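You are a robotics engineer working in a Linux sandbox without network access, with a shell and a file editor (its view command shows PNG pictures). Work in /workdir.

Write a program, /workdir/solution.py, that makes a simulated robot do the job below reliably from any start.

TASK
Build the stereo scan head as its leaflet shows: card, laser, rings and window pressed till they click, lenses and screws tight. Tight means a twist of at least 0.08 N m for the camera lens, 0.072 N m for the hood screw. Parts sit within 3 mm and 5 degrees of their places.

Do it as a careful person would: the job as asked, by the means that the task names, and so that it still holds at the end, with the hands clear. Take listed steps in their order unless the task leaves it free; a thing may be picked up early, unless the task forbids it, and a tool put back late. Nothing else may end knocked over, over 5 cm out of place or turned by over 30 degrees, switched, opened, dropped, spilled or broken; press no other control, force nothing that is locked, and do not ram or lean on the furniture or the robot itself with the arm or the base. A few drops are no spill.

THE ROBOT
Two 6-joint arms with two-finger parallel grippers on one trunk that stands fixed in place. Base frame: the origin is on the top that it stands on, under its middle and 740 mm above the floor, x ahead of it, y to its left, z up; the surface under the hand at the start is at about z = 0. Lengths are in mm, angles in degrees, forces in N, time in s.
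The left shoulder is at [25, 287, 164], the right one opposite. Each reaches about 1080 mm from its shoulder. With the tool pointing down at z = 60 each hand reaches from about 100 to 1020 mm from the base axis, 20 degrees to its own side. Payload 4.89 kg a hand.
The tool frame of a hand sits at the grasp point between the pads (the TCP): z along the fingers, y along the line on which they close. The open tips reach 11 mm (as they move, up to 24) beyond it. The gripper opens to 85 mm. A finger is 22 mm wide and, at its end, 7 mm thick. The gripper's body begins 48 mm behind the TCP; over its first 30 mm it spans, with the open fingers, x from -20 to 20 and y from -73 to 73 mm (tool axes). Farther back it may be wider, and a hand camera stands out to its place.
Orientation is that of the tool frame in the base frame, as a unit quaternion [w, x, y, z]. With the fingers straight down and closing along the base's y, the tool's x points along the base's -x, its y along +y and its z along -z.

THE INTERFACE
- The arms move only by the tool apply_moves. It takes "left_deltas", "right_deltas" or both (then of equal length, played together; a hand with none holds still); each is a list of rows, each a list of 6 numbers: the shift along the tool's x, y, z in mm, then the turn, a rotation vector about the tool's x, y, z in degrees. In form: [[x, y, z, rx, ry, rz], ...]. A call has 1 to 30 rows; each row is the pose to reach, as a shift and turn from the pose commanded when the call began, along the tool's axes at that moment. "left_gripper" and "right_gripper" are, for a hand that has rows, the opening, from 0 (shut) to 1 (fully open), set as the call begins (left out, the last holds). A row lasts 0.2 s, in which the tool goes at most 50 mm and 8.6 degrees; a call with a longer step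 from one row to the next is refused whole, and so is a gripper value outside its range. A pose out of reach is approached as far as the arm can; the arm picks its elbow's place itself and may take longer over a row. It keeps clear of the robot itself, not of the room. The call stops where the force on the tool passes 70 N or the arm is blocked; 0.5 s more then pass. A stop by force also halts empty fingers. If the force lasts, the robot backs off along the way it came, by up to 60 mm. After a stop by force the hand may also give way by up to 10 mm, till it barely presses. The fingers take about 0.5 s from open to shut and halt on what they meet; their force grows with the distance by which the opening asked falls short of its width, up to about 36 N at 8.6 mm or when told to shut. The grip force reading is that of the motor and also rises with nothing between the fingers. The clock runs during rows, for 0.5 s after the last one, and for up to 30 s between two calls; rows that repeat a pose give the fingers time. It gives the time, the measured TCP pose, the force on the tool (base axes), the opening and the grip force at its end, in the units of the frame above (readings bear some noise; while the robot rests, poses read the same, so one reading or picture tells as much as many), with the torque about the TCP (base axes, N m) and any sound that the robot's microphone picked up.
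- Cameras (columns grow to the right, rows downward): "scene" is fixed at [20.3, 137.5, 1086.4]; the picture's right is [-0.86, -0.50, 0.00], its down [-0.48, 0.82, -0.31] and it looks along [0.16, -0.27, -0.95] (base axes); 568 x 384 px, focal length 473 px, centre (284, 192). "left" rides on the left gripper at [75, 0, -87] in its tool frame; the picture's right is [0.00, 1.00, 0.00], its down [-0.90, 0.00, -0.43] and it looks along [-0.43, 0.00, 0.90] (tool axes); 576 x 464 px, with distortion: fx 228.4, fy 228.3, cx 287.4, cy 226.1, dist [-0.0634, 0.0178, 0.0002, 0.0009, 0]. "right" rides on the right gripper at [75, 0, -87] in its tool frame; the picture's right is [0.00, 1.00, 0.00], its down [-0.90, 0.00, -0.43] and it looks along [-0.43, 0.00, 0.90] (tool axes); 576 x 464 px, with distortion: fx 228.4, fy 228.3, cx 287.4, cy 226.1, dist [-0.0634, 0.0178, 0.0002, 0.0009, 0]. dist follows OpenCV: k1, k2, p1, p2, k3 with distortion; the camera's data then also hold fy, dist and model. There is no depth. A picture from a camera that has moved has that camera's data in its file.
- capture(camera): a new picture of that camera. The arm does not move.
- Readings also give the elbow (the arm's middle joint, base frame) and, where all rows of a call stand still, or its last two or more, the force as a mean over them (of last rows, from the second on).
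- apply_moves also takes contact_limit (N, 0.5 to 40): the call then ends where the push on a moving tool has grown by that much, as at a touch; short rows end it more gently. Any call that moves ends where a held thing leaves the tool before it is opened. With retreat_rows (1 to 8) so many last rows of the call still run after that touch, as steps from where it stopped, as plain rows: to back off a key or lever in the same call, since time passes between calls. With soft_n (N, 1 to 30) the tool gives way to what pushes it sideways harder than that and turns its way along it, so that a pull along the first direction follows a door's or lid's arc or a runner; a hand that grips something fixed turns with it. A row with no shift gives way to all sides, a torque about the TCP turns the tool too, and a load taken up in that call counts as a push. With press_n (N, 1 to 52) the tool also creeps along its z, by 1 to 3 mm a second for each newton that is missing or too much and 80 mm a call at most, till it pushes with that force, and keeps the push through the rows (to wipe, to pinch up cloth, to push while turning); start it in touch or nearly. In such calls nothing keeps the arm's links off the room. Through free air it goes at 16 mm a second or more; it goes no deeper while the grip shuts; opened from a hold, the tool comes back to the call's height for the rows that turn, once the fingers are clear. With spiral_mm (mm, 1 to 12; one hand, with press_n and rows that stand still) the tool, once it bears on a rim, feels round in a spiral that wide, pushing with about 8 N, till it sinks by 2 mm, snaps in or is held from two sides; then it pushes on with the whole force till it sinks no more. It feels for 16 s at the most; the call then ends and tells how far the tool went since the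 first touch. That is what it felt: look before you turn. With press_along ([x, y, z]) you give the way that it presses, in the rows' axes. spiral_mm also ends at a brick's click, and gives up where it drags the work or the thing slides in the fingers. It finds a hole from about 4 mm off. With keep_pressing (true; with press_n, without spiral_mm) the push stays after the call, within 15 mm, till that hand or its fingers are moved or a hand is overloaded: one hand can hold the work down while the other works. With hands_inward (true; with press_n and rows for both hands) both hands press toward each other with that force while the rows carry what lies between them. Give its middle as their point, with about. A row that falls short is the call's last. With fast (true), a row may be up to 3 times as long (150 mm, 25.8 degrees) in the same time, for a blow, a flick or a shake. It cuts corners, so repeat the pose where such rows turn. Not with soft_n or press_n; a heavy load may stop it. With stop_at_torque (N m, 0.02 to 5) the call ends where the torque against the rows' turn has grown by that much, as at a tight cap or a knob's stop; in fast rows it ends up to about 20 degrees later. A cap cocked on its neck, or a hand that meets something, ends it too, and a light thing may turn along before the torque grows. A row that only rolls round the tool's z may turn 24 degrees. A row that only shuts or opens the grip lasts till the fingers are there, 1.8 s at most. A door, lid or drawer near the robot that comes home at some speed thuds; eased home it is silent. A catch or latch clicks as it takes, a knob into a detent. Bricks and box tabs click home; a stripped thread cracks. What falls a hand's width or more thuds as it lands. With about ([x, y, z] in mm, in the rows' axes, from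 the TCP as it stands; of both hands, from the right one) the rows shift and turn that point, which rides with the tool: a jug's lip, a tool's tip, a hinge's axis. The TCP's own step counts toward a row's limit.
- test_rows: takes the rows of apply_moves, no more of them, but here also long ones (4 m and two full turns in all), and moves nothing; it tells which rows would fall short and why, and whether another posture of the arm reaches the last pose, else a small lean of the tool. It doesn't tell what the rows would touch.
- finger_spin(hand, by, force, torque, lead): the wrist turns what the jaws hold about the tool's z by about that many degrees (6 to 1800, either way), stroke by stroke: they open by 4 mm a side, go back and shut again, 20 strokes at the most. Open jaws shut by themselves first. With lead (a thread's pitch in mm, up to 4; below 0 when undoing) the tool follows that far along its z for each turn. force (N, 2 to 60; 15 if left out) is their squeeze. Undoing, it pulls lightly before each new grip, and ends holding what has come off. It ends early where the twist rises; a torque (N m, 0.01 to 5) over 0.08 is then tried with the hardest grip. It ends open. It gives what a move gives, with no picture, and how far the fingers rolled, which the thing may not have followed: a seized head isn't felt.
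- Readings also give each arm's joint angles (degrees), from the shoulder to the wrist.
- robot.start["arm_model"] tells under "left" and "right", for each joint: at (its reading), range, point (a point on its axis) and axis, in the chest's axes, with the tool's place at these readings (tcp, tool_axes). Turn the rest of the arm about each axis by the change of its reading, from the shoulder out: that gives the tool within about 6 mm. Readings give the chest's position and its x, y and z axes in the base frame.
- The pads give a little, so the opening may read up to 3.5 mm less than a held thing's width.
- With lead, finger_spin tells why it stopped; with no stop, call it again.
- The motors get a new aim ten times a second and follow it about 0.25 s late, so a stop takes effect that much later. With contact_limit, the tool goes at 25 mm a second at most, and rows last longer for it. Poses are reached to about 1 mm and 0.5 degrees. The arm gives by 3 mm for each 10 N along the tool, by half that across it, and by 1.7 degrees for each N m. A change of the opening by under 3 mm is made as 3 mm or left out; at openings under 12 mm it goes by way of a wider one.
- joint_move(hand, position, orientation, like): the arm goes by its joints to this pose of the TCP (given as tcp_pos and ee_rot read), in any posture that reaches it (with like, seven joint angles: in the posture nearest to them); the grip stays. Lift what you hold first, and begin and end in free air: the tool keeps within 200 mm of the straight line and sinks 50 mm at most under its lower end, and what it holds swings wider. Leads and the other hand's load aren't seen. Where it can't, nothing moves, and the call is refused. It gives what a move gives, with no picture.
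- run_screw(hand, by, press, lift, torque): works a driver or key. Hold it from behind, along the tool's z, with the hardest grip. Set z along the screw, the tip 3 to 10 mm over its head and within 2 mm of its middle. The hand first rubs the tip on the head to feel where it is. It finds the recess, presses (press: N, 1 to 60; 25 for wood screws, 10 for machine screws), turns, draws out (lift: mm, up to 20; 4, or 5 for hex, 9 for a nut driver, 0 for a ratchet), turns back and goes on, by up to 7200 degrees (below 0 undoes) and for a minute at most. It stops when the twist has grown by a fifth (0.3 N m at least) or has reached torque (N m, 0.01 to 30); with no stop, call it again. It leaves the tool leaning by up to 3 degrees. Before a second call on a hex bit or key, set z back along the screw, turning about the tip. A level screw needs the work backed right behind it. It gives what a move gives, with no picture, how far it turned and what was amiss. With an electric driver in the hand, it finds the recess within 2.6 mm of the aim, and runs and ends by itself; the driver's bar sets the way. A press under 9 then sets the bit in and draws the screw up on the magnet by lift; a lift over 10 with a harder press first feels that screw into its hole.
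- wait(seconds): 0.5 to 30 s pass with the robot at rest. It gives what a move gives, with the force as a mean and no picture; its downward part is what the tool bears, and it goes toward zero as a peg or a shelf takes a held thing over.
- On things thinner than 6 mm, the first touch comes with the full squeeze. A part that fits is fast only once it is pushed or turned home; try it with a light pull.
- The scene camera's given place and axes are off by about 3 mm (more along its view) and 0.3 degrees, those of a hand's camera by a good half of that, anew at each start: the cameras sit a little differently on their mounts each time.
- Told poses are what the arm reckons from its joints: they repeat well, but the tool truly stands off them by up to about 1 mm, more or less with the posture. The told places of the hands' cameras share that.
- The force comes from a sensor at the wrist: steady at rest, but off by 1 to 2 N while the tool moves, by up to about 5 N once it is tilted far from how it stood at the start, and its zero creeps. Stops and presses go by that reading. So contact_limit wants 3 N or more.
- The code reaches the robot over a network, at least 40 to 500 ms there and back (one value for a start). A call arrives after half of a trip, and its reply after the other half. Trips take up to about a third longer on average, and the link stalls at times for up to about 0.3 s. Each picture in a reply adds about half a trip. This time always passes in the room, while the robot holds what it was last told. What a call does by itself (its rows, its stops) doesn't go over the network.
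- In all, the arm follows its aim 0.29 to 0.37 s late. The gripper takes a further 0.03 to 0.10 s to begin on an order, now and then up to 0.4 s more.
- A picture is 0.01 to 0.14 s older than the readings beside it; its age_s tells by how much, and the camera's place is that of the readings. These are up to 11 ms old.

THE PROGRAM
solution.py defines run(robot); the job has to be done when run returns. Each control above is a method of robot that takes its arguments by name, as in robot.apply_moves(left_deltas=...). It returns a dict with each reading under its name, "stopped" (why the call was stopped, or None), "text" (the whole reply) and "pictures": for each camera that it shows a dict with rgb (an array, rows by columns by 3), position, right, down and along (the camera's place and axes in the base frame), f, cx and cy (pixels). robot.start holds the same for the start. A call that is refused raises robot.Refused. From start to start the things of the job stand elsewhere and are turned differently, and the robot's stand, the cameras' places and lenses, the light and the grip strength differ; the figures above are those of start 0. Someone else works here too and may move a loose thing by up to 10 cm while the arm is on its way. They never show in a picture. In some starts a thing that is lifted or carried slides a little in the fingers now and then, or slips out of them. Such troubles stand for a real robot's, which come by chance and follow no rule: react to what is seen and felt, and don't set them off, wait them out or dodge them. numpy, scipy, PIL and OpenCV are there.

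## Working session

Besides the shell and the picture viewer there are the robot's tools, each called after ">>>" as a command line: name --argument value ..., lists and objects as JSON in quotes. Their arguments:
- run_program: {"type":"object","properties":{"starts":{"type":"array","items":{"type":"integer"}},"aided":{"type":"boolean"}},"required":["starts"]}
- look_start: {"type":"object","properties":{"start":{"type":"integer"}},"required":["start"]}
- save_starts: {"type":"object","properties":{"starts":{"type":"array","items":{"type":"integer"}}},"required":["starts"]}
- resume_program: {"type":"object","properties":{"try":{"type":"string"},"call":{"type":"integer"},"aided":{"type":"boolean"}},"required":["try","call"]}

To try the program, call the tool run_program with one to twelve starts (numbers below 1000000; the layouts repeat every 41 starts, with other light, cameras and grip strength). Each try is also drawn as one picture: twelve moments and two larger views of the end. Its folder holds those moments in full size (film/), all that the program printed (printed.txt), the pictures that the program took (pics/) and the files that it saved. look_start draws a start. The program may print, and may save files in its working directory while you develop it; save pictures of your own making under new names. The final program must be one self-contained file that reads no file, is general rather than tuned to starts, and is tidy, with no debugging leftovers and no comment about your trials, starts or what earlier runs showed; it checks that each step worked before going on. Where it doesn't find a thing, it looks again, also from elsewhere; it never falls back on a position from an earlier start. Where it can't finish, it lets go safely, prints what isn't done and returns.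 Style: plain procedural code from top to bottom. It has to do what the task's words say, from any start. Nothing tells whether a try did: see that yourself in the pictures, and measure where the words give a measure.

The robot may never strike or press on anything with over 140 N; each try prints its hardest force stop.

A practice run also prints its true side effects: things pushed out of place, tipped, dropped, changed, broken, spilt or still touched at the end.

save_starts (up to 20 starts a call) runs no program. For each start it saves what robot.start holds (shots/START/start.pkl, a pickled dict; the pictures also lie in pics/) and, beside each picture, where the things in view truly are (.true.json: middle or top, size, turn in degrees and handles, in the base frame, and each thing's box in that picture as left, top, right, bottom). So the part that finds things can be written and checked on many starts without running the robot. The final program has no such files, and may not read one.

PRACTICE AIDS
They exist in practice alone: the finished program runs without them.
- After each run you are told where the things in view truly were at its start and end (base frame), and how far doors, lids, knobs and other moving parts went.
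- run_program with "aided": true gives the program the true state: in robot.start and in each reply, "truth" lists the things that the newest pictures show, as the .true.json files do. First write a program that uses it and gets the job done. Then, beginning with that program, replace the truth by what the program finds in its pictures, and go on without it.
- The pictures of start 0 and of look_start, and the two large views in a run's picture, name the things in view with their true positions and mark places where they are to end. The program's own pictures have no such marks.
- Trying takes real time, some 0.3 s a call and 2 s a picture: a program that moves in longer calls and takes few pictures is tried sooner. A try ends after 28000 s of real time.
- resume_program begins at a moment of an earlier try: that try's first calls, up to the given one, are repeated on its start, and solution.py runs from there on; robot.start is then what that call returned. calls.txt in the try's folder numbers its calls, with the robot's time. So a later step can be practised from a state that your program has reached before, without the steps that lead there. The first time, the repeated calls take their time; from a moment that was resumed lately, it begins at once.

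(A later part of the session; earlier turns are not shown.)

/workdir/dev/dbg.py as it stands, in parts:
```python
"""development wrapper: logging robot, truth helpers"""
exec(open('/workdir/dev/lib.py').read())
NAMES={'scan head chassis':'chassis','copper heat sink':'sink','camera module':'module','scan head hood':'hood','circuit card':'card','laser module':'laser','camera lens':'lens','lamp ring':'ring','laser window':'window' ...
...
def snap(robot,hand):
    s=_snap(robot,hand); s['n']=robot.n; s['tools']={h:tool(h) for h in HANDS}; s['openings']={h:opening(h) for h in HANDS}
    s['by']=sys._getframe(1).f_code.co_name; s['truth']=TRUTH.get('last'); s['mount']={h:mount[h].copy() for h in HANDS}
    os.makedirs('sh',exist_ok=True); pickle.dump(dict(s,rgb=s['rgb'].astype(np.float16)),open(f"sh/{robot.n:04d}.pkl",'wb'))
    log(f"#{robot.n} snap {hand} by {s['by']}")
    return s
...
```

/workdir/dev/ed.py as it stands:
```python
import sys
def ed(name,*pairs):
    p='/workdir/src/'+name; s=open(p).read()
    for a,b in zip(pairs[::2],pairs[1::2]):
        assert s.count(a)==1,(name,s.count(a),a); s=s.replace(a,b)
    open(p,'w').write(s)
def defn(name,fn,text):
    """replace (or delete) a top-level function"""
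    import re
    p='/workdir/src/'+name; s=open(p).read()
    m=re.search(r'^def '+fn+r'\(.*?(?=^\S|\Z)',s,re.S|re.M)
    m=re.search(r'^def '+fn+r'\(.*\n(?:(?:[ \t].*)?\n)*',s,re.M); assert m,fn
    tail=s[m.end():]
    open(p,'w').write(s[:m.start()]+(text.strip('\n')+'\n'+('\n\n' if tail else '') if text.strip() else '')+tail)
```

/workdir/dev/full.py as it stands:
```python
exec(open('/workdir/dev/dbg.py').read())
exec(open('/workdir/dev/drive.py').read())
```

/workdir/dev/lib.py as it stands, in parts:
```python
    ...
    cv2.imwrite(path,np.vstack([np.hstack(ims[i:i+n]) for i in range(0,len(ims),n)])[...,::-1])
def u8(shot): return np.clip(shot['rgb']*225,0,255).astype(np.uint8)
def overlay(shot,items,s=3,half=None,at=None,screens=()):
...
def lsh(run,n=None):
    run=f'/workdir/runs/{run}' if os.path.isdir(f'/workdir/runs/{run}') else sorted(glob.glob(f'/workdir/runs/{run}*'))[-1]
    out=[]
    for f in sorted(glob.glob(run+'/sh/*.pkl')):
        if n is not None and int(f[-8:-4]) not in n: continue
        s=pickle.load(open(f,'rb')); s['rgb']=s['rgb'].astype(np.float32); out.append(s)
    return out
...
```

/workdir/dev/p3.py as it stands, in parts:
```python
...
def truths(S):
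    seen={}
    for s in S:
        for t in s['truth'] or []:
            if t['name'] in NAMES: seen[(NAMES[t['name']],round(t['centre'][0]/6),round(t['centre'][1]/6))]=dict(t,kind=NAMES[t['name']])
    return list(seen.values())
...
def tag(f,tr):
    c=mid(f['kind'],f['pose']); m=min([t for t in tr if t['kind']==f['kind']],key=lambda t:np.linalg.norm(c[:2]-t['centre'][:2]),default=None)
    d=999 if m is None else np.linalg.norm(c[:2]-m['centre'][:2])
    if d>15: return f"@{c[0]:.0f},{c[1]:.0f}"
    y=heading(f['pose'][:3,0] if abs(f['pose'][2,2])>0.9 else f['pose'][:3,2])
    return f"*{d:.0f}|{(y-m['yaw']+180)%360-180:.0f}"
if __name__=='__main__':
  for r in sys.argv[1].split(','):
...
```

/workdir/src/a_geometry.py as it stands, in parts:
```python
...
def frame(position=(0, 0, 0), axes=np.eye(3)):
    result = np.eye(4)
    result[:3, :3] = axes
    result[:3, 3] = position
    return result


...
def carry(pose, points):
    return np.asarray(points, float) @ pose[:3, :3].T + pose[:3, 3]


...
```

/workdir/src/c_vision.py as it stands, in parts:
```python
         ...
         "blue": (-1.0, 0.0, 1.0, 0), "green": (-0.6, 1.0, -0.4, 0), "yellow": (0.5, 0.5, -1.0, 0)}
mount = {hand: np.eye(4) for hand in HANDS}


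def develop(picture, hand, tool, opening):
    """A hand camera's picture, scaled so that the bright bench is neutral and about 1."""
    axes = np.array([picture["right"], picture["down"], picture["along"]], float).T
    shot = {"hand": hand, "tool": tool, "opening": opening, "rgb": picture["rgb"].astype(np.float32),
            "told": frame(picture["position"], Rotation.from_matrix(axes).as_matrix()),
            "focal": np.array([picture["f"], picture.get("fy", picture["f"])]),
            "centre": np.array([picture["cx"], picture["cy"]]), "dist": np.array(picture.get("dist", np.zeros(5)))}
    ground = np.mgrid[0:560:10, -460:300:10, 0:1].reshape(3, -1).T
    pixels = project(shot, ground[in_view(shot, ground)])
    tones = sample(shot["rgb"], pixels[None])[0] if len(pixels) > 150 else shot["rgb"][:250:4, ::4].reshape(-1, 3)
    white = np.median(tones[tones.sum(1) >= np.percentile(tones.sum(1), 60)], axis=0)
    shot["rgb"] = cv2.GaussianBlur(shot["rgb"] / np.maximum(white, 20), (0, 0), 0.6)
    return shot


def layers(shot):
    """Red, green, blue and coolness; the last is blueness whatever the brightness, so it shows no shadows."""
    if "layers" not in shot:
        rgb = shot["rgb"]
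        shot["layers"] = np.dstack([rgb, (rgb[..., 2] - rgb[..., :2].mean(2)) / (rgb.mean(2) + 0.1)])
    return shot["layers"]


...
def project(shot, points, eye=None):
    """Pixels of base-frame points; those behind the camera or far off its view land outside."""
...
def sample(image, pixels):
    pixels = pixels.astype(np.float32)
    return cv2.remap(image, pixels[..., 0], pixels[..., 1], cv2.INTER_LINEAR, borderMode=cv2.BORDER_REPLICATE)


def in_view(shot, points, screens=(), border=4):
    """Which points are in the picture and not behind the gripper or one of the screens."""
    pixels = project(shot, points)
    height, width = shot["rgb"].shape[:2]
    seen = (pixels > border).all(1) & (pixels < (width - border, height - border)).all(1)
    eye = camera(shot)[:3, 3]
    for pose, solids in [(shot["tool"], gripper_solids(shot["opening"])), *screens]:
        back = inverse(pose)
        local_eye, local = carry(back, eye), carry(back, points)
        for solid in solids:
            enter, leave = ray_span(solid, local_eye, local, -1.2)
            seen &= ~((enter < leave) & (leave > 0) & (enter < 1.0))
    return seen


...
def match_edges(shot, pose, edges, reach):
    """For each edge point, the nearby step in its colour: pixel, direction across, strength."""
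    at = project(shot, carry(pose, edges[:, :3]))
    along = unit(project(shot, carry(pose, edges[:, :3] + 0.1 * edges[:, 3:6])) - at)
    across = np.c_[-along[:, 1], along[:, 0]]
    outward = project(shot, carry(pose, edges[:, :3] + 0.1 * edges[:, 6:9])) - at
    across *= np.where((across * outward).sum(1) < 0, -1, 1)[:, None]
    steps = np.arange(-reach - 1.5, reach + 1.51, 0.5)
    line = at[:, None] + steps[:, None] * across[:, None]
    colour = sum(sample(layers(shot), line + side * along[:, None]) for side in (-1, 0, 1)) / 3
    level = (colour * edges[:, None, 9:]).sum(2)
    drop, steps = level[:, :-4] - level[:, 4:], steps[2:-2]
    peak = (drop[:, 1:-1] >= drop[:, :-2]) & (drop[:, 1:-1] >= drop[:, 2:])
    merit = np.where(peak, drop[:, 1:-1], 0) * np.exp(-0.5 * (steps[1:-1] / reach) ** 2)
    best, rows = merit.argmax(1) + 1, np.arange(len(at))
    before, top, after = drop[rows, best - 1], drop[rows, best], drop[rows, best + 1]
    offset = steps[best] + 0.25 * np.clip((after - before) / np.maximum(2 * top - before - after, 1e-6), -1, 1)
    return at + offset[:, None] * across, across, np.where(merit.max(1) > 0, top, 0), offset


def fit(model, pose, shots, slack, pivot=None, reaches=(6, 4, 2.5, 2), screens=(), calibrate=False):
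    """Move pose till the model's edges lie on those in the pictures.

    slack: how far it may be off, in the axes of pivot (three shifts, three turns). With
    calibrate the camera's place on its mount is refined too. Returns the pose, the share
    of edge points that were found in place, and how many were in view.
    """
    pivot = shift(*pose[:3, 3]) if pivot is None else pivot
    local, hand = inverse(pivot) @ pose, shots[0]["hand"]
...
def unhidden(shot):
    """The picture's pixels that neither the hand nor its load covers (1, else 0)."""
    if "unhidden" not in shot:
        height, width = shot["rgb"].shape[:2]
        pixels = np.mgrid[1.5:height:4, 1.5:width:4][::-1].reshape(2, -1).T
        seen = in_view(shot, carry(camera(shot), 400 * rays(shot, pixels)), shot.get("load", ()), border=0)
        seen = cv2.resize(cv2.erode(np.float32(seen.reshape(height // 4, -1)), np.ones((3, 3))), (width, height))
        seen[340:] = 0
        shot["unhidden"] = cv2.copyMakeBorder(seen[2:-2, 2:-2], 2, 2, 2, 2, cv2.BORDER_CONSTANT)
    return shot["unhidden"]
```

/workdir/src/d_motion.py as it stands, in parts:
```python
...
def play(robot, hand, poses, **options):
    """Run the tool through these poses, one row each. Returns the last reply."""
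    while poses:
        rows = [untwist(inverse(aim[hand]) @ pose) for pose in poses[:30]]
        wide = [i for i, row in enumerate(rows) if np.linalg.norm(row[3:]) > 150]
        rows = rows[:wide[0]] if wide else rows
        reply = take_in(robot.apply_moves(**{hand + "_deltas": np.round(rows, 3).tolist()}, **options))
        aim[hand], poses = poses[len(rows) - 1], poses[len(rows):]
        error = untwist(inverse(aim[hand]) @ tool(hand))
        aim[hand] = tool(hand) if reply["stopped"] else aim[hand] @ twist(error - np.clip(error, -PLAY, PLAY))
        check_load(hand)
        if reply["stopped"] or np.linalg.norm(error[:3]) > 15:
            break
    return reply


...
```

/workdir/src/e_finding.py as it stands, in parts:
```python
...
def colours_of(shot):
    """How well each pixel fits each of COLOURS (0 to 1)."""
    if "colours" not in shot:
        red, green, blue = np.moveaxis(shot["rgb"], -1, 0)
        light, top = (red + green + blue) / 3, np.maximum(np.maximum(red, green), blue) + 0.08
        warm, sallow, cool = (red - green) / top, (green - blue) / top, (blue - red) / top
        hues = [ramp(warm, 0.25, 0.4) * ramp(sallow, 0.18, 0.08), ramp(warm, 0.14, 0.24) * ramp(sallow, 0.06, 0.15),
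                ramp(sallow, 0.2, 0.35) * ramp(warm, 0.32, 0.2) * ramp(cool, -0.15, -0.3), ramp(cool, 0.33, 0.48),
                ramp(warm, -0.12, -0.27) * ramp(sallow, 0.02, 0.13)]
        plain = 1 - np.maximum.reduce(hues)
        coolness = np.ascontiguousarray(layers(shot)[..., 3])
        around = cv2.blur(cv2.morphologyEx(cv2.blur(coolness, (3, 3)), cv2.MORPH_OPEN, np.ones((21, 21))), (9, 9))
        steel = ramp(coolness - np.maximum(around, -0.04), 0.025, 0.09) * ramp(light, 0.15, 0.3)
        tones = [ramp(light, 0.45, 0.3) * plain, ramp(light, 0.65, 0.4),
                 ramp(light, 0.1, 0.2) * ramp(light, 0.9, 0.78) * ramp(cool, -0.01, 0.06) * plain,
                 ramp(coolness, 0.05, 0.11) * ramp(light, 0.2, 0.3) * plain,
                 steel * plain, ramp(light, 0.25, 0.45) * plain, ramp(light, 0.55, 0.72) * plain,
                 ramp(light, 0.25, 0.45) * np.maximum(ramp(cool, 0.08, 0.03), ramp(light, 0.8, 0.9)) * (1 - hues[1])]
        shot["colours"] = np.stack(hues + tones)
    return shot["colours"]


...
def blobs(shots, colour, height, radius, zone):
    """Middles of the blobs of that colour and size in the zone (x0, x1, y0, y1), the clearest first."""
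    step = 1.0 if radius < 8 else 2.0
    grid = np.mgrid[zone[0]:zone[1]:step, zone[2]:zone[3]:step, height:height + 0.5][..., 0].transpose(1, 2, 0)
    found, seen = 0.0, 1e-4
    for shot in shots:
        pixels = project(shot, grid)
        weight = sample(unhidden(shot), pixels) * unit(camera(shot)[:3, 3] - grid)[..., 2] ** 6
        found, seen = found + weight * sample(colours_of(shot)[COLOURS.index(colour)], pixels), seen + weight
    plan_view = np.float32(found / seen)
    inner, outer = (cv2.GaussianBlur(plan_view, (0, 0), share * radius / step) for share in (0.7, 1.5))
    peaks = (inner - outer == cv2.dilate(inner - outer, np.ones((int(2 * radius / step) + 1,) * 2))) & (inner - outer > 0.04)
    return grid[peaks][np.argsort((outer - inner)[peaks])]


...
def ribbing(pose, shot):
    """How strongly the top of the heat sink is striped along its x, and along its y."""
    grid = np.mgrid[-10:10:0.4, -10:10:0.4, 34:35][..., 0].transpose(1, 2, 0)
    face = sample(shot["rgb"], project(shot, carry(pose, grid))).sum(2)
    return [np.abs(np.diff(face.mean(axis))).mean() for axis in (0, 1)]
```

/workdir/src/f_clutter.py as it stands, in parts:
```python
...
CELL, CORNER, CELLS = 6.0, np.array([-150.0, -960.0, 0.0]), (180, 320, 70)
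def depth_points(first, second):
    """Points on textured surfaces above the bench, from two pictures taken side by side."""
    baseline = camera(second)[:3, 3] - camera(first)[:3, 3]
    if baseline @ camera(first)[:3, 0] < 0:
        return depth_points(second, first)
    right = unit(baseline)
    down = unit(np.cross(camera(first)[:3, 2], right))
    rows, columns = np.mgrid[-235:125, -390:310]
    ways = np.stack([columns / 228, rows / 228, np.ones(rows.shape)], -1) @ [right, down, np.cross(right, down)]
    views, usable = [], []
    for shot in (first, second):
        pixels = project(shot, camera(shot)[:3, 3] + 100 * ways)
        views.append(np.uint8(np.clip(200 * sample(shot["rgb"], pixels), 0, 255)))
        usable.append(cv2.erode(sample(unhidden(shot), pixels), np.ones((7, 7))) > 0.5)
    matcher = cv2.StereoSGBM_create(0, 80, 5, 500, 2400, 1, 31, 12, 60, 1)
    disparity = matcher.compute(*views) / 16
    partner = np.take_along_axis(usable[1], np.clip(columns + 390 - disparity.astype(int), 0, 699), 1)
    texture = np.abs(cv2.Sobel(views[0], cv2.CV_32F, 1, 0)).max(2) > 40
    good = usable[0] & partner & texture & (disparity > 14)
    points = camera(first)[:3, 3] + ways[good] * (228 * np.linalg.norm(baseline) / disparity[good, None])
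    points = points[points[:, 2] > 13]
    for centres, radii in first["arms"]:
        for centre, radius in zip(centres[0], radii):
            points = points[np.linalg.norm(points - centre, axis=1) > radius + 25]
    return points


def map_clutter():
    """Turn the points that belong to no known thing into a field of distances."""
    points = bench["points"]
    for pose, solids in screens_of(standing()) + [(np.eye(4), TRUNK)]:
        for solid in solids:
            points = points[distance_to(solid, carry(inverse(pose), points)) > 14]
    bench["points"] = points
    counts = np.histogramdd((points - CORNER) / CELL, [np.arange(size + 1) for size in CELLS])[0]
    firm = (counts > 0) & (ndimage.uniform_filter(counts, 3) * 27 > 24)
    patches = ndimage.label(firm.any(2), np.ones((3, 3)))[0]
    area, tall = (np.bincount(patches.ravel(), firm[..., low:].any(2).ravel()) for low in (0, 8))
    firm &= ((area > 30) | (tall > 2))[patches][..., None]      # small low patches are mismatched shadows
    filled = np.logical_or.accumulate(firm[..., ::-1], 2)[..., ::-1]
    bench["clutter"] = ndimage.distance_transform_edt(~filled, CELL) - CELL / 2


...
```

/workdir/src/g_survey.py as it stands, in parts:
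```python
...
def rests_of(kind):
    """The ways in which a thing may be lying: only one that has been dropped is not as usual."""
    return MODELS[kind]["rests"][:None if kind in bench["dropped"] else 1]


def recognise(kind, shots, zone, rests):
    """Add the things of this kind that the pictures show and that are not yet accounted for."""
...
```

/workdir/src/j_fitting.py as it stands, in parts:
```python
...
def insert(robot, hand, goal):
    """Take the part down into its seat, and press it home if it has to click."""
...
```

View /workdir/runs/030_start11/film.png

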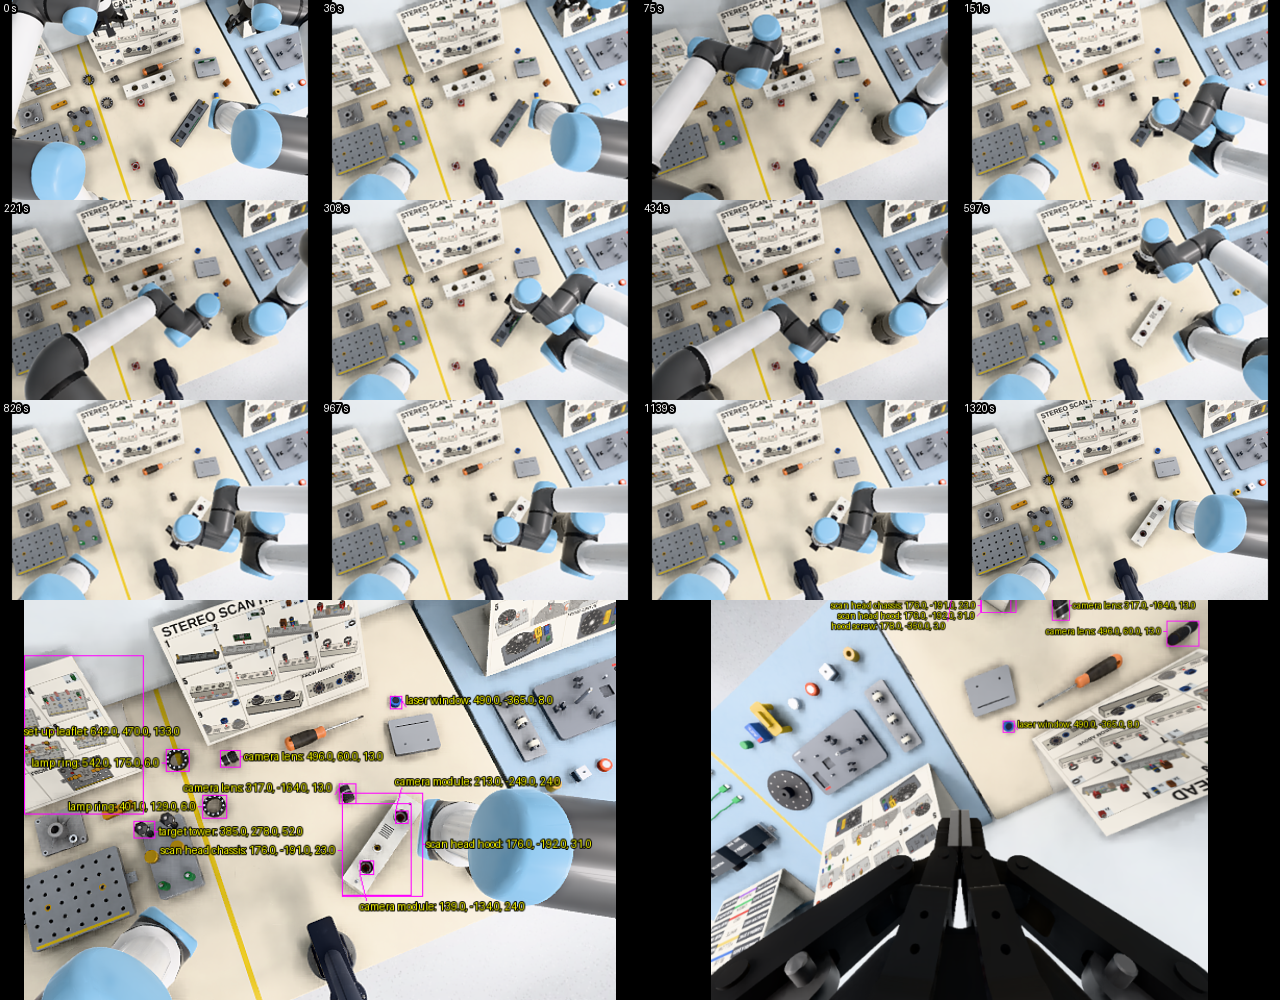

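```bash
cd /workdir && grep "found" runs/030_start11/log.txt; python3 - <<'E'
import json
seen={}
for s in range(20):
    seen={}
    for c in ['scene','left','right']:
        for t in json.load(open(f'/workdir/shots/{s}/pics/000_{c}.true.json'))['things']: seen[(t['name'],tuple(t['centre']))]=t
    print(s,[(t['name'].split()[-1][:3],*[int(x) for x in t['centre'][:2]]) for t in seen.values() if t['name'] in('hood screw','camera lens','laser module')])
E
sed 's/head pan[^|]*//; s/apply_moves//; s/left_mean force[^|]*| right_mean force: \[[^]]*\]//; s/_deltas//g' runs/030_start11/log.txt | sed -n '/===== 7/,$p' | sed -n '1,40p' | cut -c1-170
```

```text
  > found chassis 0.81 [ 177.25 -189.33    0.  ] [0. 0. 1.]
  > found hood 0.97 [408.52 -81.63   0.  ] [0. 0. 1.]
  > found holder 0.92 [ 392.66 -370.5     0.  ] [0. 0. 1.]
  > found driver 0.76 [ 484.   -278.62    3.69] [-0.04  1.    0.07]
  > found card 0.66 [ 416.84 -375.04    4.  ] [0. 0. 1.]
  > found module 0.81 [341.5  -17.82   0.  ] [0. 0. 1.]
  > found module 0.8 [89.51 99.52  0.  ] [0. 0. 1.]
  > found laser 0.92 [ 259.22 -355.17   10.  ] [-0.96  0.29  0.  ]
  > found window 0.83 [ 489.47 -366.35    0.  ] [0. 0. 1.]
  > found ring 0.84 [401.86 127.96   0.  ] [0. 0. 1.]
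  > found ring 0.77 [542.08 174.94   0.  ] [0. 0. 1.]
  > found lens 0.85 [493.8   80.46  12.  ] [ 0.11 -0.99  0.05]
  > found lens 0.82 [ 337.03 -164.01   12.  ] [-1.    0.    0.05]
  > found sink 0.81 [ 285.2  -421.51    0.  ] [0. 0. 1.]
  > found screw 0.83 [ 395.02 -258.28    1.77] [-0.97  0.22  0.12]
  > found screw 0.83 [ 184.63 -361.34    1.77] [-0.51  0.85  0.12]
  > found screw 0.84 [ 379.26 -180.82    1.77] [-0.32  0.94  0.12]
0 [('mod', 428, -174), ('len', 139, 86), ('len', 103, -49)]
1 [('mod', 509, -312), ('len', 237, 102), ('len', 149, 38), ('scr', 425, -171)]
2 [('mod', 222, -471), ('len', 459, 220), ('len', 166, -136)]
3 [('mod', 117, -273), ('len', 219, 189), ('len', 154, 222)]
4 [('mod', 217, -251), ('len', 435, 132), ('len', 186, 18)]
5 [('mod', 216, -296), ('len', 222, 204), ('scr', 452, -195), ('scr', 361, 20)]
6 [('mod', 214, -307), ('len', 516, 207), ('len', 281, 175)]
7 [('mod', 172, 11), ('len', 247, 61), ('len', 174, 110), ('scr', 450, -316)]
8 [('mod', 500, -240), ('len', 279, -256), ('len', 116, -101), ('scr', 526, -360), ('scr', 511, -300)]
9 [('mod', 203, -207), ('len', 344, 24), ('len', 237, 163)]
10 [('mod', 302, -302), ('len', 187, -118), ('len', 484, 89), ('scr', 218, -422), ('scr', 242, -203)]
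11 [('mod', 240, -349), ('len', 496, 60), ('len', 317, -164), ('scr', 383, -255)]
12 [('mod', 40, -195), ('len', 257, 156), ('len', 384, 137)]
13 [('mod', 453, -364), ('len', 92, 5), ('len', 270, 137), ('scr', 250, -147)]
14 [('mod', 314, 28), ('len', 89, 93), ('len', 83, -44), ('scr', 489, -291)]
15 [('mod', 125, -290), ('len', 145, 85), ('len', 112, -38), ('scr', 273, -235)]
16 [('mod', 253, -280), ('len', 116, 227), ('len', 214, 88), ('scr', 383, -81)]
17 [('mod', 198, 31), ('len', 453, 21), ('len', 226, -64), ('scr', 471, -439)]
18 [('len', 468, 209), ('len', 241, -76), ('scr', 320, -292)]
19 [('mod', 326, -284), ('len', 410, 148), ('len', 299, -20), ('scr', 275, -114)]
===== 7 screw 259
  > way screw left 32.35 False 21 0.0
#260 549.6  {'left': 1, 'left_gripper': 0.24705882352941178} l:[177.8, -191.9, 129.3] F[0.0, -0.3, -0.9] w20.7  
#261 555.4  {'left': 23} l:[390.7, -256.7, 73.1] F[-0.6, 0.0, 0.4] w20.7  
#262 snap left by approach
  > close screw [0.68 0.6  0.67 0.67 0.61 0.56 0.34 0.3  0.12 0.1 ] 0.81 [-0.03  0.35 -0.21  1.65  0.   -0.2 ]
#263 557.6  {'left': 1} l:[390.7, -256.6, 66.7] F[0.0, 0.0, 0.3] w20.7  
#264 560.2  {'left': 5, 'contact_limit': 5} l:[390.5, -256.8, 29.3] F[0.0, -0.2, 0.4] w20.7  
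#265 562.3  {'left': 7, 'contact_limit': 3} l:[390.5, -257.3, 24.5] F[0.0, -0.2, 0.4] w20.7 stopped in row 6 (left hand): the force on the tool changed by as much as was 
  > short 0.09
#266 563.7  {'left': 1, 'left_gripper': 0.0} l:[390.5, -257.3, 24.4] F[-0.4, -0.4, 0.1] w0.0  
#267 565.0  {'left': 1, 'left_gripper': 0.24705882352941178} l:[390.5, -257.3, 24.5] F[-0.2, -0.4, 0.8] w20.7  
#268 567.0  {'left': 5} l:[390.4, -257.2, 74.6] F[-0.1, -0.3, -0.4] w20.7  
  > TROUBLE the left hand missed the screw
  > way screw right 30.62 False 21 0.0
#269 569.4  {'right': 1, 'right_gripper': 0.24705882352941178} r:[18.2, -579.6, 726.5] F[-0.1, -0.3, -0.8] w20.7  
#270 575.3  {'left': 24} l:[574.0, 288.1, 405.9] F[0.0, -0.2, -0.5] w20.7  
#271 578.8  {'left': 12} l:[436.7, 482.3, 466.4] F[0.0, -0.1, -0.2] w20.7  
#272 584.3  {'right': 22} r:[237.4, -804.0, 498.1] F[-0.6, -0.3, -0.1] w20.7  
#273 589.6  {'right': 21} r:[465.2, -357.8, 136.6] F[0.0, -0.7, -0.4] w20.7  
#274 591.6  {'right': 5} r:[390.4, -258.0, 73.5] F[0.1, -0.5, -0.3] w20.7  
#275 snap right by approach
  > close screw [0. 0.] 0.17 [0. 0. 0. 0. 0. 0.]
#276 593.8  {'right': 1, 'right_gripper': 0.10588235294117647} r:[389.5, -257.8, 73.5] F[0.3, -0.4, -0.3] w9.9  
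#277 596.6  {'right': 9} r:[364.9, -229.2, 169.8] F[-0.3, -0.5, -0.4] w9.9  
#278 snap right by look_round
#279 602.0  {'right': 19} r:[409.8, -255.1, 169.4] F[-0.3, 0.1, -0.5] w9.9  
#280 snap right by look_round
#281 607.3  {'right': 19} r:[364.8, -281.0, 169.4] F[0.1, -0.1, -0.1] w9.9  
#282 snap right by look_round
  > found screw 0.84 [ 379.26 -180.82    1.77] [-0.32  0.94  0.12]
  > way screw right 31.65 False 21 0.0
#283 613.4  {'right': 1, 'right_gripper': 0.24705882352941178} r:[364.8, -281.0, 169.5] F[-0.1, 0.0, -0.7] w20.7  
#284 619.1  {'right': 23} r:[386.0, -214.7, 127.1] F[-0.1, -0.4, -0.2] w20.7  
#285 622.5  {'right': 12} r:[377.5, -176.5, 74.5] F[-0.2, -0.3, -0.1] w20.7  
#286 snap right by approach
  > close screw [0.67 0.57 0.64 0.64 0.63 0.27] 0.89 [-0.09 -0.23 -0.71 -0.53 -0.    0.07]
#287 624.6  {'right': 1} r:[378.3, -176.9, 66.4] F[-0.5, -0.1, -0.5] w20.7  
#288 627.1  {'right': 5, 'contact_limit': 5} r:[378.0, -176.9, 29.7] F[-0.3, -0.5, -0.3] w20.7  
#289 629.2  {'right': 7, 'contact_limit': 3} r:[378.4, -176.7, 24.4] F[-0.2, -0.3, 0.1] w20.7 stopped in row 6 (right hand): the force on the tool changed by as much as w
```

```bash
cd /workdir && sed 's/head pan[^|]*//; s/apply_moves//; s/left_mean force[^|]*| right_mean force: \[[^]]*\]//; s/_deltas//g; s/STOP:.*//; s/; the commanded.*//' runs/030_start7/log.txt | sed -n '/===== 9/,/===== 10/p' | sed -n '22,135p' | cut -c1-200 | sed 's/finger_spin {.hand.: //; s/torque.: 0.125, .lead.: 0.01}//'
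```

```text
#571 snap right by hand_over
  TRUE held lens off in tool axes [ 0.3 -0.3  0.1] tilt 45 believed 45.1
#572 snap left by hand_over
  > grasp lens [0.82 0.12 0.03 0.65 0.36 0.4  0.51] 65 [ 1.43  0.06 -0.15  0.   -0.61 -0.17]
#573 1562.7  {'left': 2} l:[366.6, 24.9, 151.1] F[-1.6, -0.2, 1.4] w40.8  
#574 1564.8  {'left': 5, 'contact_limit': 5} l:[357.9, 11.9, 135.4] F[-1.5, 0.1, 1.3] w40.8  
  > handover [ 0.4   0.59  0.53 -0.09  0.03  0.02]
#575 1566.3  {'left': 1, 'left_gripper': 0.0} l:[358.7, 11.4, 136.2] F[-1.2, -0.3, 2.3] w26.8  
#576 1567.8  {'right': 1, 'right_gripper': 0.4329411764705882} r:[350.2, -25.4, 116.3] F[-0.7, 1.7, 1.3] w37.2  
#577 1569.7  {'left': 4} l:[376.2, 42.5, 171.2] F[-1.8, -0.3, 0.3] w26.8  
#578 1574.8  {'right': 19} r:[438.3, -482.4, 467.5] F[-1.0, 0.9, -0.9] w37.2  
#579 1578.3  {'left': 12} l:[232.3, -22.2, 134.2] F[-0.4, 0.1, -0.3] w26.8  
#580 snap left by line_up
  TRUE held lens off in tool axes [-0.9  0.9  0.7] tilt 0 believed 0.0
  > grasp lens [0.9  0.85 0.43 0.79 0.82 0.54 0.4 ] 30 [ 0.48  0.01  0.36 -0.01  0.21  0.  ]
  > passed 0.82 [ 0.81  0.    0.    0.   -0.    0.  ]
  > head 1.05 1 391 [-2.3  -1.12  0.    0.    0.    0.04]
#581 1580.7  {'left': 1, 'contact_limit': 6} l:[232.3, -24.4, 122.4] F[-0.5, 0.3, 0.2] w26.8  
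#582 1583.3  {'left': 8, 'contact_limit': 4} l:[232.7, -24.1, 100.7] F[-0.4, -0.2, 0.1] w26.8  
#583 1586.1  {'left': 10, 'contact_limit': 3.5} l:[233.3, -24.3, 91.2] F[-0.8, -0.2, 1.3] w26.8 stopped in row 9 (left hand): the force on the tool changed by as much as was asked
  > probe [0. 0.] [-0.29 -0.25] 2.73 2.73
#584 1587.4  {'left': 1} l:[233.3, -24.3, 91.2] F[-0.8, -0.1, 1.2] w26.8  
#585 1593.8 'left', 'by': 50.0, ' l:[232.8, -24.3, 91.1] F[-0.5, 0.2, 0.7] w40.4  | fingers rolled: 50.0 | strokes: 1 
#586 1596.3  {'left': 7, 'left_gripper': 0.4117647058823529} l:[232.8, -24.3, 90.8] F[-0.2, 0.0, 0.3] w35.5  
#587 1598.0  {'left': 7, 'stop_at_torque': 0.12, 'left_gripper': 0.0} l:[233.0, -24.3, 90.9] F[-0.5, 0.1, 0.7] w26.4 stopped in row 4 (left hand): the torque grew by the amount asked
  > stiff 0
#588 1599.4  {'left': 1, 'left_gripper': 0.4117647058823529} l:[233.0, -24.3, 90.9] F[-0.4, 0.2, 0.5] w35.2  
#589 1600.7  {'left': 1} l:[233.0, -24.3, 90.8] F[-0.6, -0.2, 0.3] w35.2  
#590 1608.7 'left', 'by': 100.0, ' l:[233.2, -24.4, 90.8] F[-0.6, -0.1, 0.8] w39.1  | fingers rolled: 100.0 | strokes: 2 
#591 1610.9  {'left': 5} l:[233.2, -24.3, 91.2] F[-0.7, 0.0, 0.0] w39.1  
#592 1618.9 'left', 'by': 100.0, ' l:[232.8, -24.2, 91.1] F[-0.6, 0.2, 0.4] w40.4  | fingers rolled: 100.0 | strokes: 2 
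#593 1620.9  {'left': 5} l:[232.9, -24.1, 90.8] F[-0.9, -0.4, 0.6] w40.4  
#594 1629.2 'left', 'by': 100.0, ' l:[233.0, -23.8, 91.7] F[-0.6, -0.3, 0.1] w39.1  | fingers rolled: 100.0 | strokes: 2 
#595 1631.4  {'left': 5} l:[233.1, -23.8, 91.5] F[-0.6, -0.2, 0.2] w39.1  
#596 1639.4 'left', 'by': 100.0, ' l:[233.2, -23.9, 91.4] F[-0.1, -0.1, 0.1] w40.4  | fingers rolled: 100.0 | strokes: 2 
#597 1641.5  {'left': 5} l:[233.2, -23.9, 91.2] F[-0.7, 0.0, 0.5] w40.4  
#598 1649.6 'left', 'by': 100.0, ' l:[233.2, -24.0, 91.1] F[-0.5, 0.0, 0.3] w39.1  | fingers rolled: 100.0 | strokes: 2 
#599 1651.8  {'left': 5} l:[233.2, -23.9, 90.9] F[-0.7, 0.2, 0.2] w39.1  
#600 1659.8 'left', 'by': 100.0, ' l:[233.4, -24.0, 90.8] F[-0.7, 0.1, 0.3] w39.6  | fingers rolled: 100.0 | strokes: 2 
#601 1661.8  {'left': 5} l:[233.5, -24.0, 91.2] F[-0.5, -0.1, 0.2] w39.6  
#602 1669.7 'left', 'by': 100.0, ' l:[233.0, -24.1, 91.0] F[-0.5, 0.1, 0.3] w39.1  | fingers rolled: 100.0 | strokes: 2 
#603 1671.8  {'left': 5} l:[233.1, -24.1, 90.9] F[-0.6, -0.2, 0.4] w39.1  
#604 1679.8 'left', 'by': 100.0, ' l:[233.0, -24.1, 90.8] F[-0.5, 0.1, 0.8] w39.1  | fingers rolled: 100.0 | strokes: 2 
#605 1681.8  {'left': 5} l:[233.0, -24.0, 91.4] F[-0.7, -0.4, 0.4] w39.1  
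#606 1689.8 'left', 'by': 100.0, ' l:[233.0, -24.0, 91.2] F[-0.5, 0.1, 0.3] w39.6  | fingers rolled: 100.0 | strokes: 2 
#607 1691.9  {'left': 5} l:[233.1, -24.0, 91.0] F[-0.5, 0.4, 0.2] w39.6  
#608 1700.2 'left', 'by': 100.0, ' l:[233.1, -24.0, 90.9] F[-0.6, 0.3, 0.2] w39.1  | fingers rolled: 100.0 | strokes: 2 
#609 1702.2  {'left': 5} l:[233.0, -23.9, 91.6] F[-0.8, 0.0, 0.1] w39.1  
#610 1715.4 'left', 'by': 100.0, ' l:[232.9, -23.9, 91.6] F[-0.8, -0.2, 0.0] w40.4  | fingers rolled: 9.0 | strokes: 2 | stopped: the twist at the wri
  > spin the twist at the wrist rose to the torque asked for [ -0.15   0.55  -0.4   -0.06   0.1  -25.1 ]
  > strokes 10
#611 1717.1  {'left': 2} l:[232.8, -23.9, 99.7] F[-0.6, -0.2, -0.1] w40.4  
#612 1719.0  {'left': 4} l:[232.6, -23.9, 119.5] F[-0.3, 0.0, -0.2] w40.4  
#613 1720.5  {'left': 1, 'left_gripper': 0.0} l:[232.6, -23.9, 119.3] F[-0.3, 0.1, -0.2] w0.0  
#614 1723.7  {'left': 13, 'contact_limit': 3} l:[233.5, -24.1, 102.2] F[-0.4, -0.1, 1.4] w0.0 stopped in row 12 (left hand): the force on the tool changed by as much as was asked
  > top -0.52
#615 1725.3  {'left': 3} l:[233.5, -24.1, 152.4] F[-0.7, 0.2, -0.4] w0.0  
  > fitted lens True -0.52
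#616 snap left by fit_part
  > head 1.05 1 425 [-0.01  2.1   0.    0.    0.   -1.57]
STATE 9 call 616
===== 10 lens 616
```

```bash
cd /workdir && for r in 028_start0 028_start1 030_start5 030_start7; do echo == $r; dev/sm $r "> head|> grasp|> close|> way|> short|SLID" 110 | sed -n '/===== 7/,$p' | grep -v TROUBLE | head -48; done
```

```text
== 028_start0
===== 7 screw 281
 > cpu 73.61 real 752.94
== 028_start1
===== 7 screw 325
 TRUE held screw [-0.2 -0.6 -1. ] tilt 83 believed 83.0
 TRUE held screw [-0.6 -0.3 -0.1] tilt 45 believed 44.9
 TRUE held screw [-0.4 -0.2 -0.3] tilt 45 believed 45.0
 > handover [ 0.11 -0.34 0.13 0.14 -0.15 -0.01]
 TRUE held screw [-0.1 -0.1 -0.3] tilt 1 believed 0.1
 > passed 0.54 [-0.47 0. -0. -0. -0. -0. ]
 > probe [0. 0.] [-0.74 0.28] 4.41 4.41
 > top -0.35
 > spin the twist at the wrist rose to the torque asked for [ 0.01 0.22 0.3 -0. 0. -7.49]
 > top -0.65
 > spin the twist at the wrist rose to the torque asked for [ 0.01 0.22 0.3 -0. 0. -25.99]
 > strokes 32
 > top -0.42
 > fitted screw True -0.42
===== 8 screw 446
 > cpu 78.31 real 1483.16
== 030_start5
===== 7 screw 344
 TRUE held screw [-0. -0.2 -0.4] tilt 85 believed 83.2
 TRUE held screw [ 0.2 -0.8 -0.7] tilt 47 believed 44.8
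 TRUE held screw [ 0.7 -0.7 0.1] tilt 47 believed 44.8
 > handover [ 1.07 -0.3 -0.14 0.07 0.19 -0.08]
 TRUE held screw [-1. 0.4 0.7] tilt 1 believed 0.3
 > passed 0.4 [-0.89 -0. 0. 0. -0. -0. ]
 > probe [0. 0.] [0.49 0.1 ] 5.11 5.11
 > top -0.85
 > stiff 0
 > top -0.85
 > top -1.02
 > fitted screw False -1.02
 TRUE held screw [0.5 0.6 0.1] tilt 83 believed 82.8
 TRUE held screw [ 0.8 0.8 -0.9] tilt 45 believed 44.8
 TRUE held screw [ 1.4 0.7 -1. ] tilt 45 believed 44.8
 > handover [ 0.16 0.14 -0.29 0.01 -0.11 0.24]
 TRUE held screw [1.1 0.1 2. ] tilt 1 believed 0.1
 > passed 0.43 [ 0.07 -0. 0. -0. 0. -0. ]
 > probe [0. 0.] [0.2 0.42] 27.51 27.51
 > probe [-0.6 0. ] [-1.42 -0.95] 27.11 27.11
 > probe [ 0.2 -0.4] [0.9 0.21] 27.31 27.31
 > probe [-0.6 0. ] [-0.41 -0.17] 27.11 27.11
 > probe [ 0.4 -0.4] [ 0.19 -0.38] 27.31 27.31
 > probe [-0.6 0.6] [-0.69 0.83] 26.81 26.81
 > probe [-1.2 0. ] [-1. -0.06] 27.21 27.21
 > probe [ 1. -0.6] [ 1.08 -0.9 ] 27.01 27.01
 > probe [-0.4 -1. ] [-0.91 -0.56] 27.21 27.21
 > probe [0.6 1. ] [0.72 1.11] 27.11 27.11
 > probe [1.6 0. ] [ 1.79 -0.61] 27.21 27.21
 > probe [-0.2 -1. ] [-0.41 -0.57] 27.51 27.51
 > probe [0. 1.] [0.11 0.82] 26.91 26.91
 > probe [-1.4 0.6] [-1.28 1.24] 25.81 25.81
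 > probe [ 0.4 -1.2] [ 0.46 -2.09] 27.31 27.31
 > probe [1.4 0.6] [1.21 0.8 ] 27.31 27.31
 > probe [-1.8 0. ] [-1.71 -0.25] 27.01 27.01
 > probe [ 1. -0.2] [0.6 0.21] 27.01 27.01
 > probe [ 0.4 -1.2] [ 1.17 -1.3 ] 27.01 27.01
 > probe [1.8 0.2] [0.9 0.31] 27.01 27.01
 TRUE held screw [-1.4 -0.3 -0.2] tilt 2 believed 0.2
 TRUE held screw [-1.4 -0.3 0.5] tilt 2 believed 0.3
 > probe [0. 0.] [ 0.13 -0.23] 25.7 25.7
 > probe [-0.6 0.2] [-1.06 0.09] 25.4 25.4
 > probe [0.6 0.4] [0.85 1.06] 25.7 25.7
 > probe [-0.2 0.6] [-0.66 0.58] 25.4 25.4
 > probe [ 0.8 -0.2] [ 1.23 -0.44] 25.6 25.6
 > probe [-0.6 -0.6] [-0.97 -0.31] 25.4 25.4
 > probe [0.4 0.4] [0.54 0.27] 25.7 25.7
== 030_start7
===== 7 screw 264
 TRUE held screw [ 0.4 0.2 -0.3] tilt 83 believed 82.9
 TRUE held screw [ 0.2 0.1 -0.8] tilt 46 believed 45.2
 TRUE held screw [-0.1 0.1 -0.7] tilt 46 believed 45.3
 > handover [ 0.77 0.15 0.11 0.01 0.03 -0.06]
 TRUE held screw [-1.3 0.3 0.4] tilt 1 believed 0.3
 > passed 0.74 [-0.76 0. 0. -0. 0. 0. ]
 > probe [0. 0.] [-0.23 -0.01] 5.31 5.31
 > top -0.15
 > stiff 3
 > top -0.25
 > spin the twist at the wrist rose to the torque asked for [ -0.28 0.73 0.3 -0.2 -0.12 -13.92]
 > top -0.15
 > spin the twist at the wrist rose to the torque asked for [ 0.12 -0.41 0.3 -0.22 0.14 -30.09]
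 > strokes 27
 > top -0.52
 > fitted screw True -0.52
===== 8 screw 397
 TRUE held screw [ 1. -0.3 0.1] tilt 83 believed 83.0
 TRUE held screw [1.2 0.3 0.1] tilt 84 believed 83.2
 TRUE held screw [0.8 0.3 0.2] tilt 46 believed 45.3
 TRUE held screw [ 0.7 0.3 -0. ] tilt 46 believed 45.3
 > handover [ 0.63 0.47 -0.02 -0.18 0.02 0.09]
 TRUE held screw [-0.7 -0. 1.4] tilt 0 believed 0.4
 > passed 0.33 [-0.37 0. 0. 0. -0. -0. ]
 > probe [0. 0.] [-0.07 -0.36] 5.81 5.81
 > top -0.75
 > stiff 9
 > top -0.65
 > spin the twist at the wrist rose to the torque asked for [ 0.41 0.11 0.4 -0. 0. -21.28]
 > top -0.65
 > spin the twist at the wrist rose to the torque asked for [ 0.34 -0.42 0.4 -0.17 0.3 -16.9 ]
 > strokes 21
 > top -0.62
 > fitted screw True -0.62
===== 9 lens 557
 TRUE held lens [ 0.3 -0.4 -0.8] tilt 87 believed 87.1
 TRUE held lens [ 0.5 -0.2 0.3] tilt 45 believed 45.2
 TRUE held lens [ 0.3 -0.3 0.1] tilt 45 believed 45.1
 > handover [ 0.4 0.59 0.53 -0.09 0.03 0.02]
 TRUE held lens [-0.9 0.9 0.7] tilt 0 believed 0.0
 > passed 0.82 [ 0.81 0. 0. 0. -0. 0. ]
 > probe [0. 0.] [-0.29 -0.25] 2.73 2.73
 > stiff 0
 > spin the twist at the wrist rose to the torque asked for [ -0.15 0.55 -0.4 -0.06 0.1 -25.1 ]
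 > strokes 10
 > top -0.52
 > fitted lens True -0.52
```

```bash
cd /workdir && cat > /tmp/e1.py <<'E'
import sys; sys.path.insert(0,'/workdir/dev')
from ed import *
defn('c_vision.py','develop','''
def develop(picture, hand, tool, opening):
    """A hand camera's picture, scaled so that the bright bench is neutral and about 1.

    Its layers are red, green, blue and coolness: blueness whatever the brightness, which shows no shadows.
    """
    axes = np.array([picture["right"], picture["down"], picture["along"]], float).T
    shot = {"hand": hand, "tool": tool, "opening": opening, "layers": picture["rgb"].astype(np.uint8),
            "told": frame(picture["position"], Rotation.from_matrix(axes).as_matrix()),
            "focal": np.array([picture["f"], picture.get("fy", picture["f"])]),
            "centre": np.array([picture["cx"], picture["cy"]]), "dist": np.array(picture.get("dist", np.zeros(5)))}
    rgb = shot["layers"] / np.float32(255)
    ground = np.mgrid[0:560:10, -460:300:10, 0:1].reshape(3, -1).T
    pixels = project(shot, ground[in_view(shot, ground)])
    tones = sample(shot["layers"], pixels[None])[0] if len(pixels) > 150 else rgb[:250:4, ::4].reshape(-1, 3)
    white = np.median(tones[tones.sum(1) >= np.percentile(tones.sum(1), 60)], axis=0)
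    rgb = cv2.GaussianBlur(rgb / np.maximum(white, 0.13), (0, 0), 0.6)
    coolness = (rgb[..., 2] - rgb[..., :2].mean(2)) / (rgb.mean(2) + 0.1)
    shot["layers"] = np.int16(np.dstack([rgb, coolness]) * FULL["int16"])
    return shot
''')
defn('c_vision.py','layers','')
ed('c_vision.py',
'''mount = {hand: np.eye(4) for hand in HANDS}
''','''FULL = {"uint8": np.float32(255), "int16": np.float32(4096)}    # pictures are kept as whole numbers; these stand for 1
LOWEST_ROW = 340                                                # below it a hand camera sees little but its gripper
mount = {hand: np.eye(4) for hand in HANDS}                     # where each camera truly is, from its told pose
''',
'''    return cv2.remap(image, pixels[..., 0], pixels[..., 1], cv2.INTER_LINEAR, borderMode=cv2.BORDER_REPLICATE)
''','''    values = cv2.remap(image, pixels[..., 0], pixels[..., 1], cv2.INTER_LINEAR, borderMode=cv2.BORDER_REPLICATE)
    return values / FULL[image.dtype.name]
''',
'''    height, width = shot["rgb"].shape[:2]
    seen = (pix''','''    height, width = shot["layers"].shape[:2]
    seen = (pix''',
'sample(layers(shot), line','sample(shot["layers"], line',
'''        height, width = shot["rgb"].shape[:2]
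        pixels = np.mgrid''','''        height, width = LOWEST_ROW, shot["layers"].shape[1]
        pixels = np.mgrid''',
'''        seen[340:] = 0
        shot["unhidden"] = cv2.copyMakeBorder(seen[2:-2, 2:-2], 2''','''        shot["unhidden"] = cv2.copyMakeBorder(np.uint8(255 * seen[2:-2, 2:-2]), 2''')
ed('e_finding.py',
'''        red, green, blue = np.moveaxis(shot["rgb"], -1, 0)
''','''        red, green, blue, coolness = cv2.split(shot["layers"][:LOWEST_ROW] / FULL["int16"])
''',
'''        coolness = np.ascontiguousarray(layers(shot)[..., 3])
''','',
'shot["colours"] = np.stack(hues + tones)','shot["colours"] = [np.uint8(255 * fit + 0.5) for fit in hues + tones]',
'step = 1.0 if radius < 8 else 2.0','step = 1.5 if radius < 8 else 2.0',
'''    face = sample(shot["rgb"], project(shot, carry(pose, grid))).sum(2)''','''    face = sample(shot["layers"], project(shot, carry(pose, grid)))[..., :3].sum(2)''')
ed('f_clutter.py','200 * sample(shot["rgb"], pixels), 0','200 * sample(shot["layers"], pixels)[..., :3], 0',
'''    counts = np.histogramdd((points - CORNER) / CELL, [np.arange(size + 1) for size in CELLS])[0]
    firm = (counts > 0) & (ndimage.uniform_filter(counts, 3) * 27 > 24)
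''','''    cells = np.floor((points - CORNER) / CELL).astype(int)
    counts = np.zeros(CELLS, np.float32)
    np.add.at(counts, tuple(cells[((cells >= 0) & (cells < CELLS)).all(1)].T), 1)
    firm = (counts > 0) & (ndimage.uniform_filter(counts, 3) > 0.9)
''',
'''    filled = np.logical_or.accumulate(firm[..., ::-1], 2)[..., ::-1]
    bench["clutter"] = ndimage.distance_transform_edt(~filled, CELL) - CELL / 2
''','''    squares = np.stack([cv2.distanceTransform(np.uint8(~firm[..., level:].any(2)), cv2.DIST_L2, 0).clip(0, 40) ** 2
                        for level in range(CELLS[2])])
    for level in range(CELLS[2] - 1, 0, -1):
        squares[level] = (squares[:level + 1] + np.arange(level, -1, -1, np.float32)[:, None, None] ** 2).min(0)
    bench["clutter"] = np.moveaxis(CELL * (np.sqrt(squares) - 0.5), 0, 2)
''')
s=open('/workdir/dev/lib.py').read()
s=s.replace("def u8(shot): return np.clip(shot['rgb']*225,0,255)","def u8(shot): return np.clip(shot['layers'][...,:3]/4096*225,0,255)")
s=s.replace("""s=pickle.load(open(f,'rb')); s['rgb']=s['rgb'].astype(np.float32); out.append(s)""","""s=pickle.load(open(f,'rb')); out.append(s)
        if 'rgb' in s:
            rgb=s.pop('rgb').astype(np.float32); s['layers']=np.int16(4096*np.dstack([rgb,(rgb[...,2]-rgb[...,:2].mean(2))/(rgb.mean(2)+0.1)])); s.pop('colours',0); s.pop('unhidden',0)""")
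open('/workdir/dev/lib.py','w').write(s)
s=open('/workdir/dev/dbg.py').read()
s=s.replace("pickle.dump(dict(s,rgb=s['rgb'].astype(np.float16)),","pickle.dump(s,")
open('/workdir/dev/dbg.py','w').write(s)
E
python3 /tmp/e1.py && grep -n '"rgb"\|layers(' src/*.py; cat > dev/stock.py <<'E'
"""offline: replay the first take_stock of a run from its snaps"""
exec(open('/workdir/dev/p3.py').read().split("if __name__")[0])
import resource
def note(*a): pass
def replay(run):
    S=lsh(run); sv=[]
    for s in S:
        if s['by']!='survey': break
        sv.append(s)
    cal=[s for s in S if s['by']=='calibrate']; later=[s for s in S if s['by'] not in('survey','calibrate')]
    tr=truths(sv); things.clear(); bench.update(clutter=None,points=None)
    m=(later[0] if later else cal[-1])['mount']; mount.update(m); del S,cal,later
    pairs=[sv[i:i+2] for i in range(0,len(sv)-1,2)]; shots=[s for s in sv if s['tool'][2,2]<-0.95]
    bench['points']=np.vstack([depth_points(*p) for p in pairs]); map_clutter()
    for kind in ("chassis","hood","holder","driver","card","module","laser","window","ring","lens","sink","screw"): recognise(kind,shots,BENCH,rests_of(kind))
    map_clutter()
    print(run,len(things),*[f"{t['kind'][:3]}{t['score']:.2f}"+tag(t,tr).split('|')[0] for t in things],f'{time.process_time():.0f}s',resource.getrusage(0).ru_maxrss//1024,'MB')
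if __name__=='__main__':
    for r in sys.argv[1].split(','): replay(r)
E
python3 dev/stock.py 030_start0,030_start1,030_start2,030_start3 & python3 dev/stock.py 030_start9,030_start13,030_start4,030_start6; wait
```

```text
src/c_vision.py:21:    shot = {"hand": hand, "tool": tool, "opening": opening, "layers": picture["rgb"].astype(np.uint8),
030_start0 15 cha0.86*1 hoo0.80*1 hol0.82*3 dri0.81*2 car0.50*1 mod0.79*0 mod0.77*0 las0.79*3 win0.82*3 rin0.76*0 len0.90*1 len0.81*1 sin0.71*2 scr0.71*1 scr0.69*1 23s 321 MB
030_start1 16 cha0.77*1 hoo0.92*1 hol0.79*1 dri0.81*1 car0.58*4 mod0.80*0 mod0.77*1 las0.66*3 win0.81*2 rin0.78*1 rin0.71*0 len0.83*1 len0.76*1 sin0.92*0 scr0.75*2 scr0.66*2 42s 328 MB
030_start2 16 cha0.82*0 hoo0.97*0 hol0.93*3 dri0.82*1 car0.65*0 mod0.84*0 mod0.80*1 las0.80*3 win0.83*3 rin0.83*0 rin0.81*0 len0.81*1 len0.80*3 sin0.81*1 scr0.88*3 scr0.80*3 62s 329 MB
030_start3 16 cha0.87*1 hoo0.94*1 hol0.81*1 dri0.76*3 car0.59*2 mod0.81*1 mod0.75*2 las0.79*3 win0.89*2 rin0.82*1 rin0.81*1 len0.76*1 len0.68*1 sin0.78*2 scr0.82*3 scr0.70*3 82s 336 MB
030_start9 16 cha0.83*0 hoo0.92*0 hol0.92*3 dri0.82*2 car0.56*4 mod0.82*1 mod0.80*1 las0.89*3 win0.77*2 rin0.80*1 rin0.77*1 len0.86*1 len0.83*0 sin0.86*3 scr0.90*2 scr0.84*3 23s 327 MB
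030_start13 16 cha0.80*4 hoo0.96*1 hol0.90*4 dri0.83*2 car0.65*4 mod0.85*1 mod0.77*3 las0.80*5 win0.89*4 rin0.82*1 rin0.81*1 len0.75*1 len0.75*1 sin0.79*3 scr0.87*1 scr0.80*4 44s 327 MB
030_start4 16 cha0.82*1 hoo0.79*2 hol0.92*1 dri0.79*1 car0.59*3 mod0.79*1 mod0.77*1 las0.84*1 win0.87*1 rin0.73*1 rin0.72*0 len0.83*1 len0.81*1 sin0.79*1 scr0.80*1 scr0.77*2 64s 354 MB
030_start6 16 cha0.82*1 hoo0.92*1 hol0.94*1 dri0.74*1 car0.60*4 mod0.81*1 mod0.79*1 las0.93*2 win0.94*1 rin0.79*0 rin0.77*1 len0.79*1 len0.73*1 sin0.73*1 scr0.88*1 scr0.86*1 86s 357 MB
```

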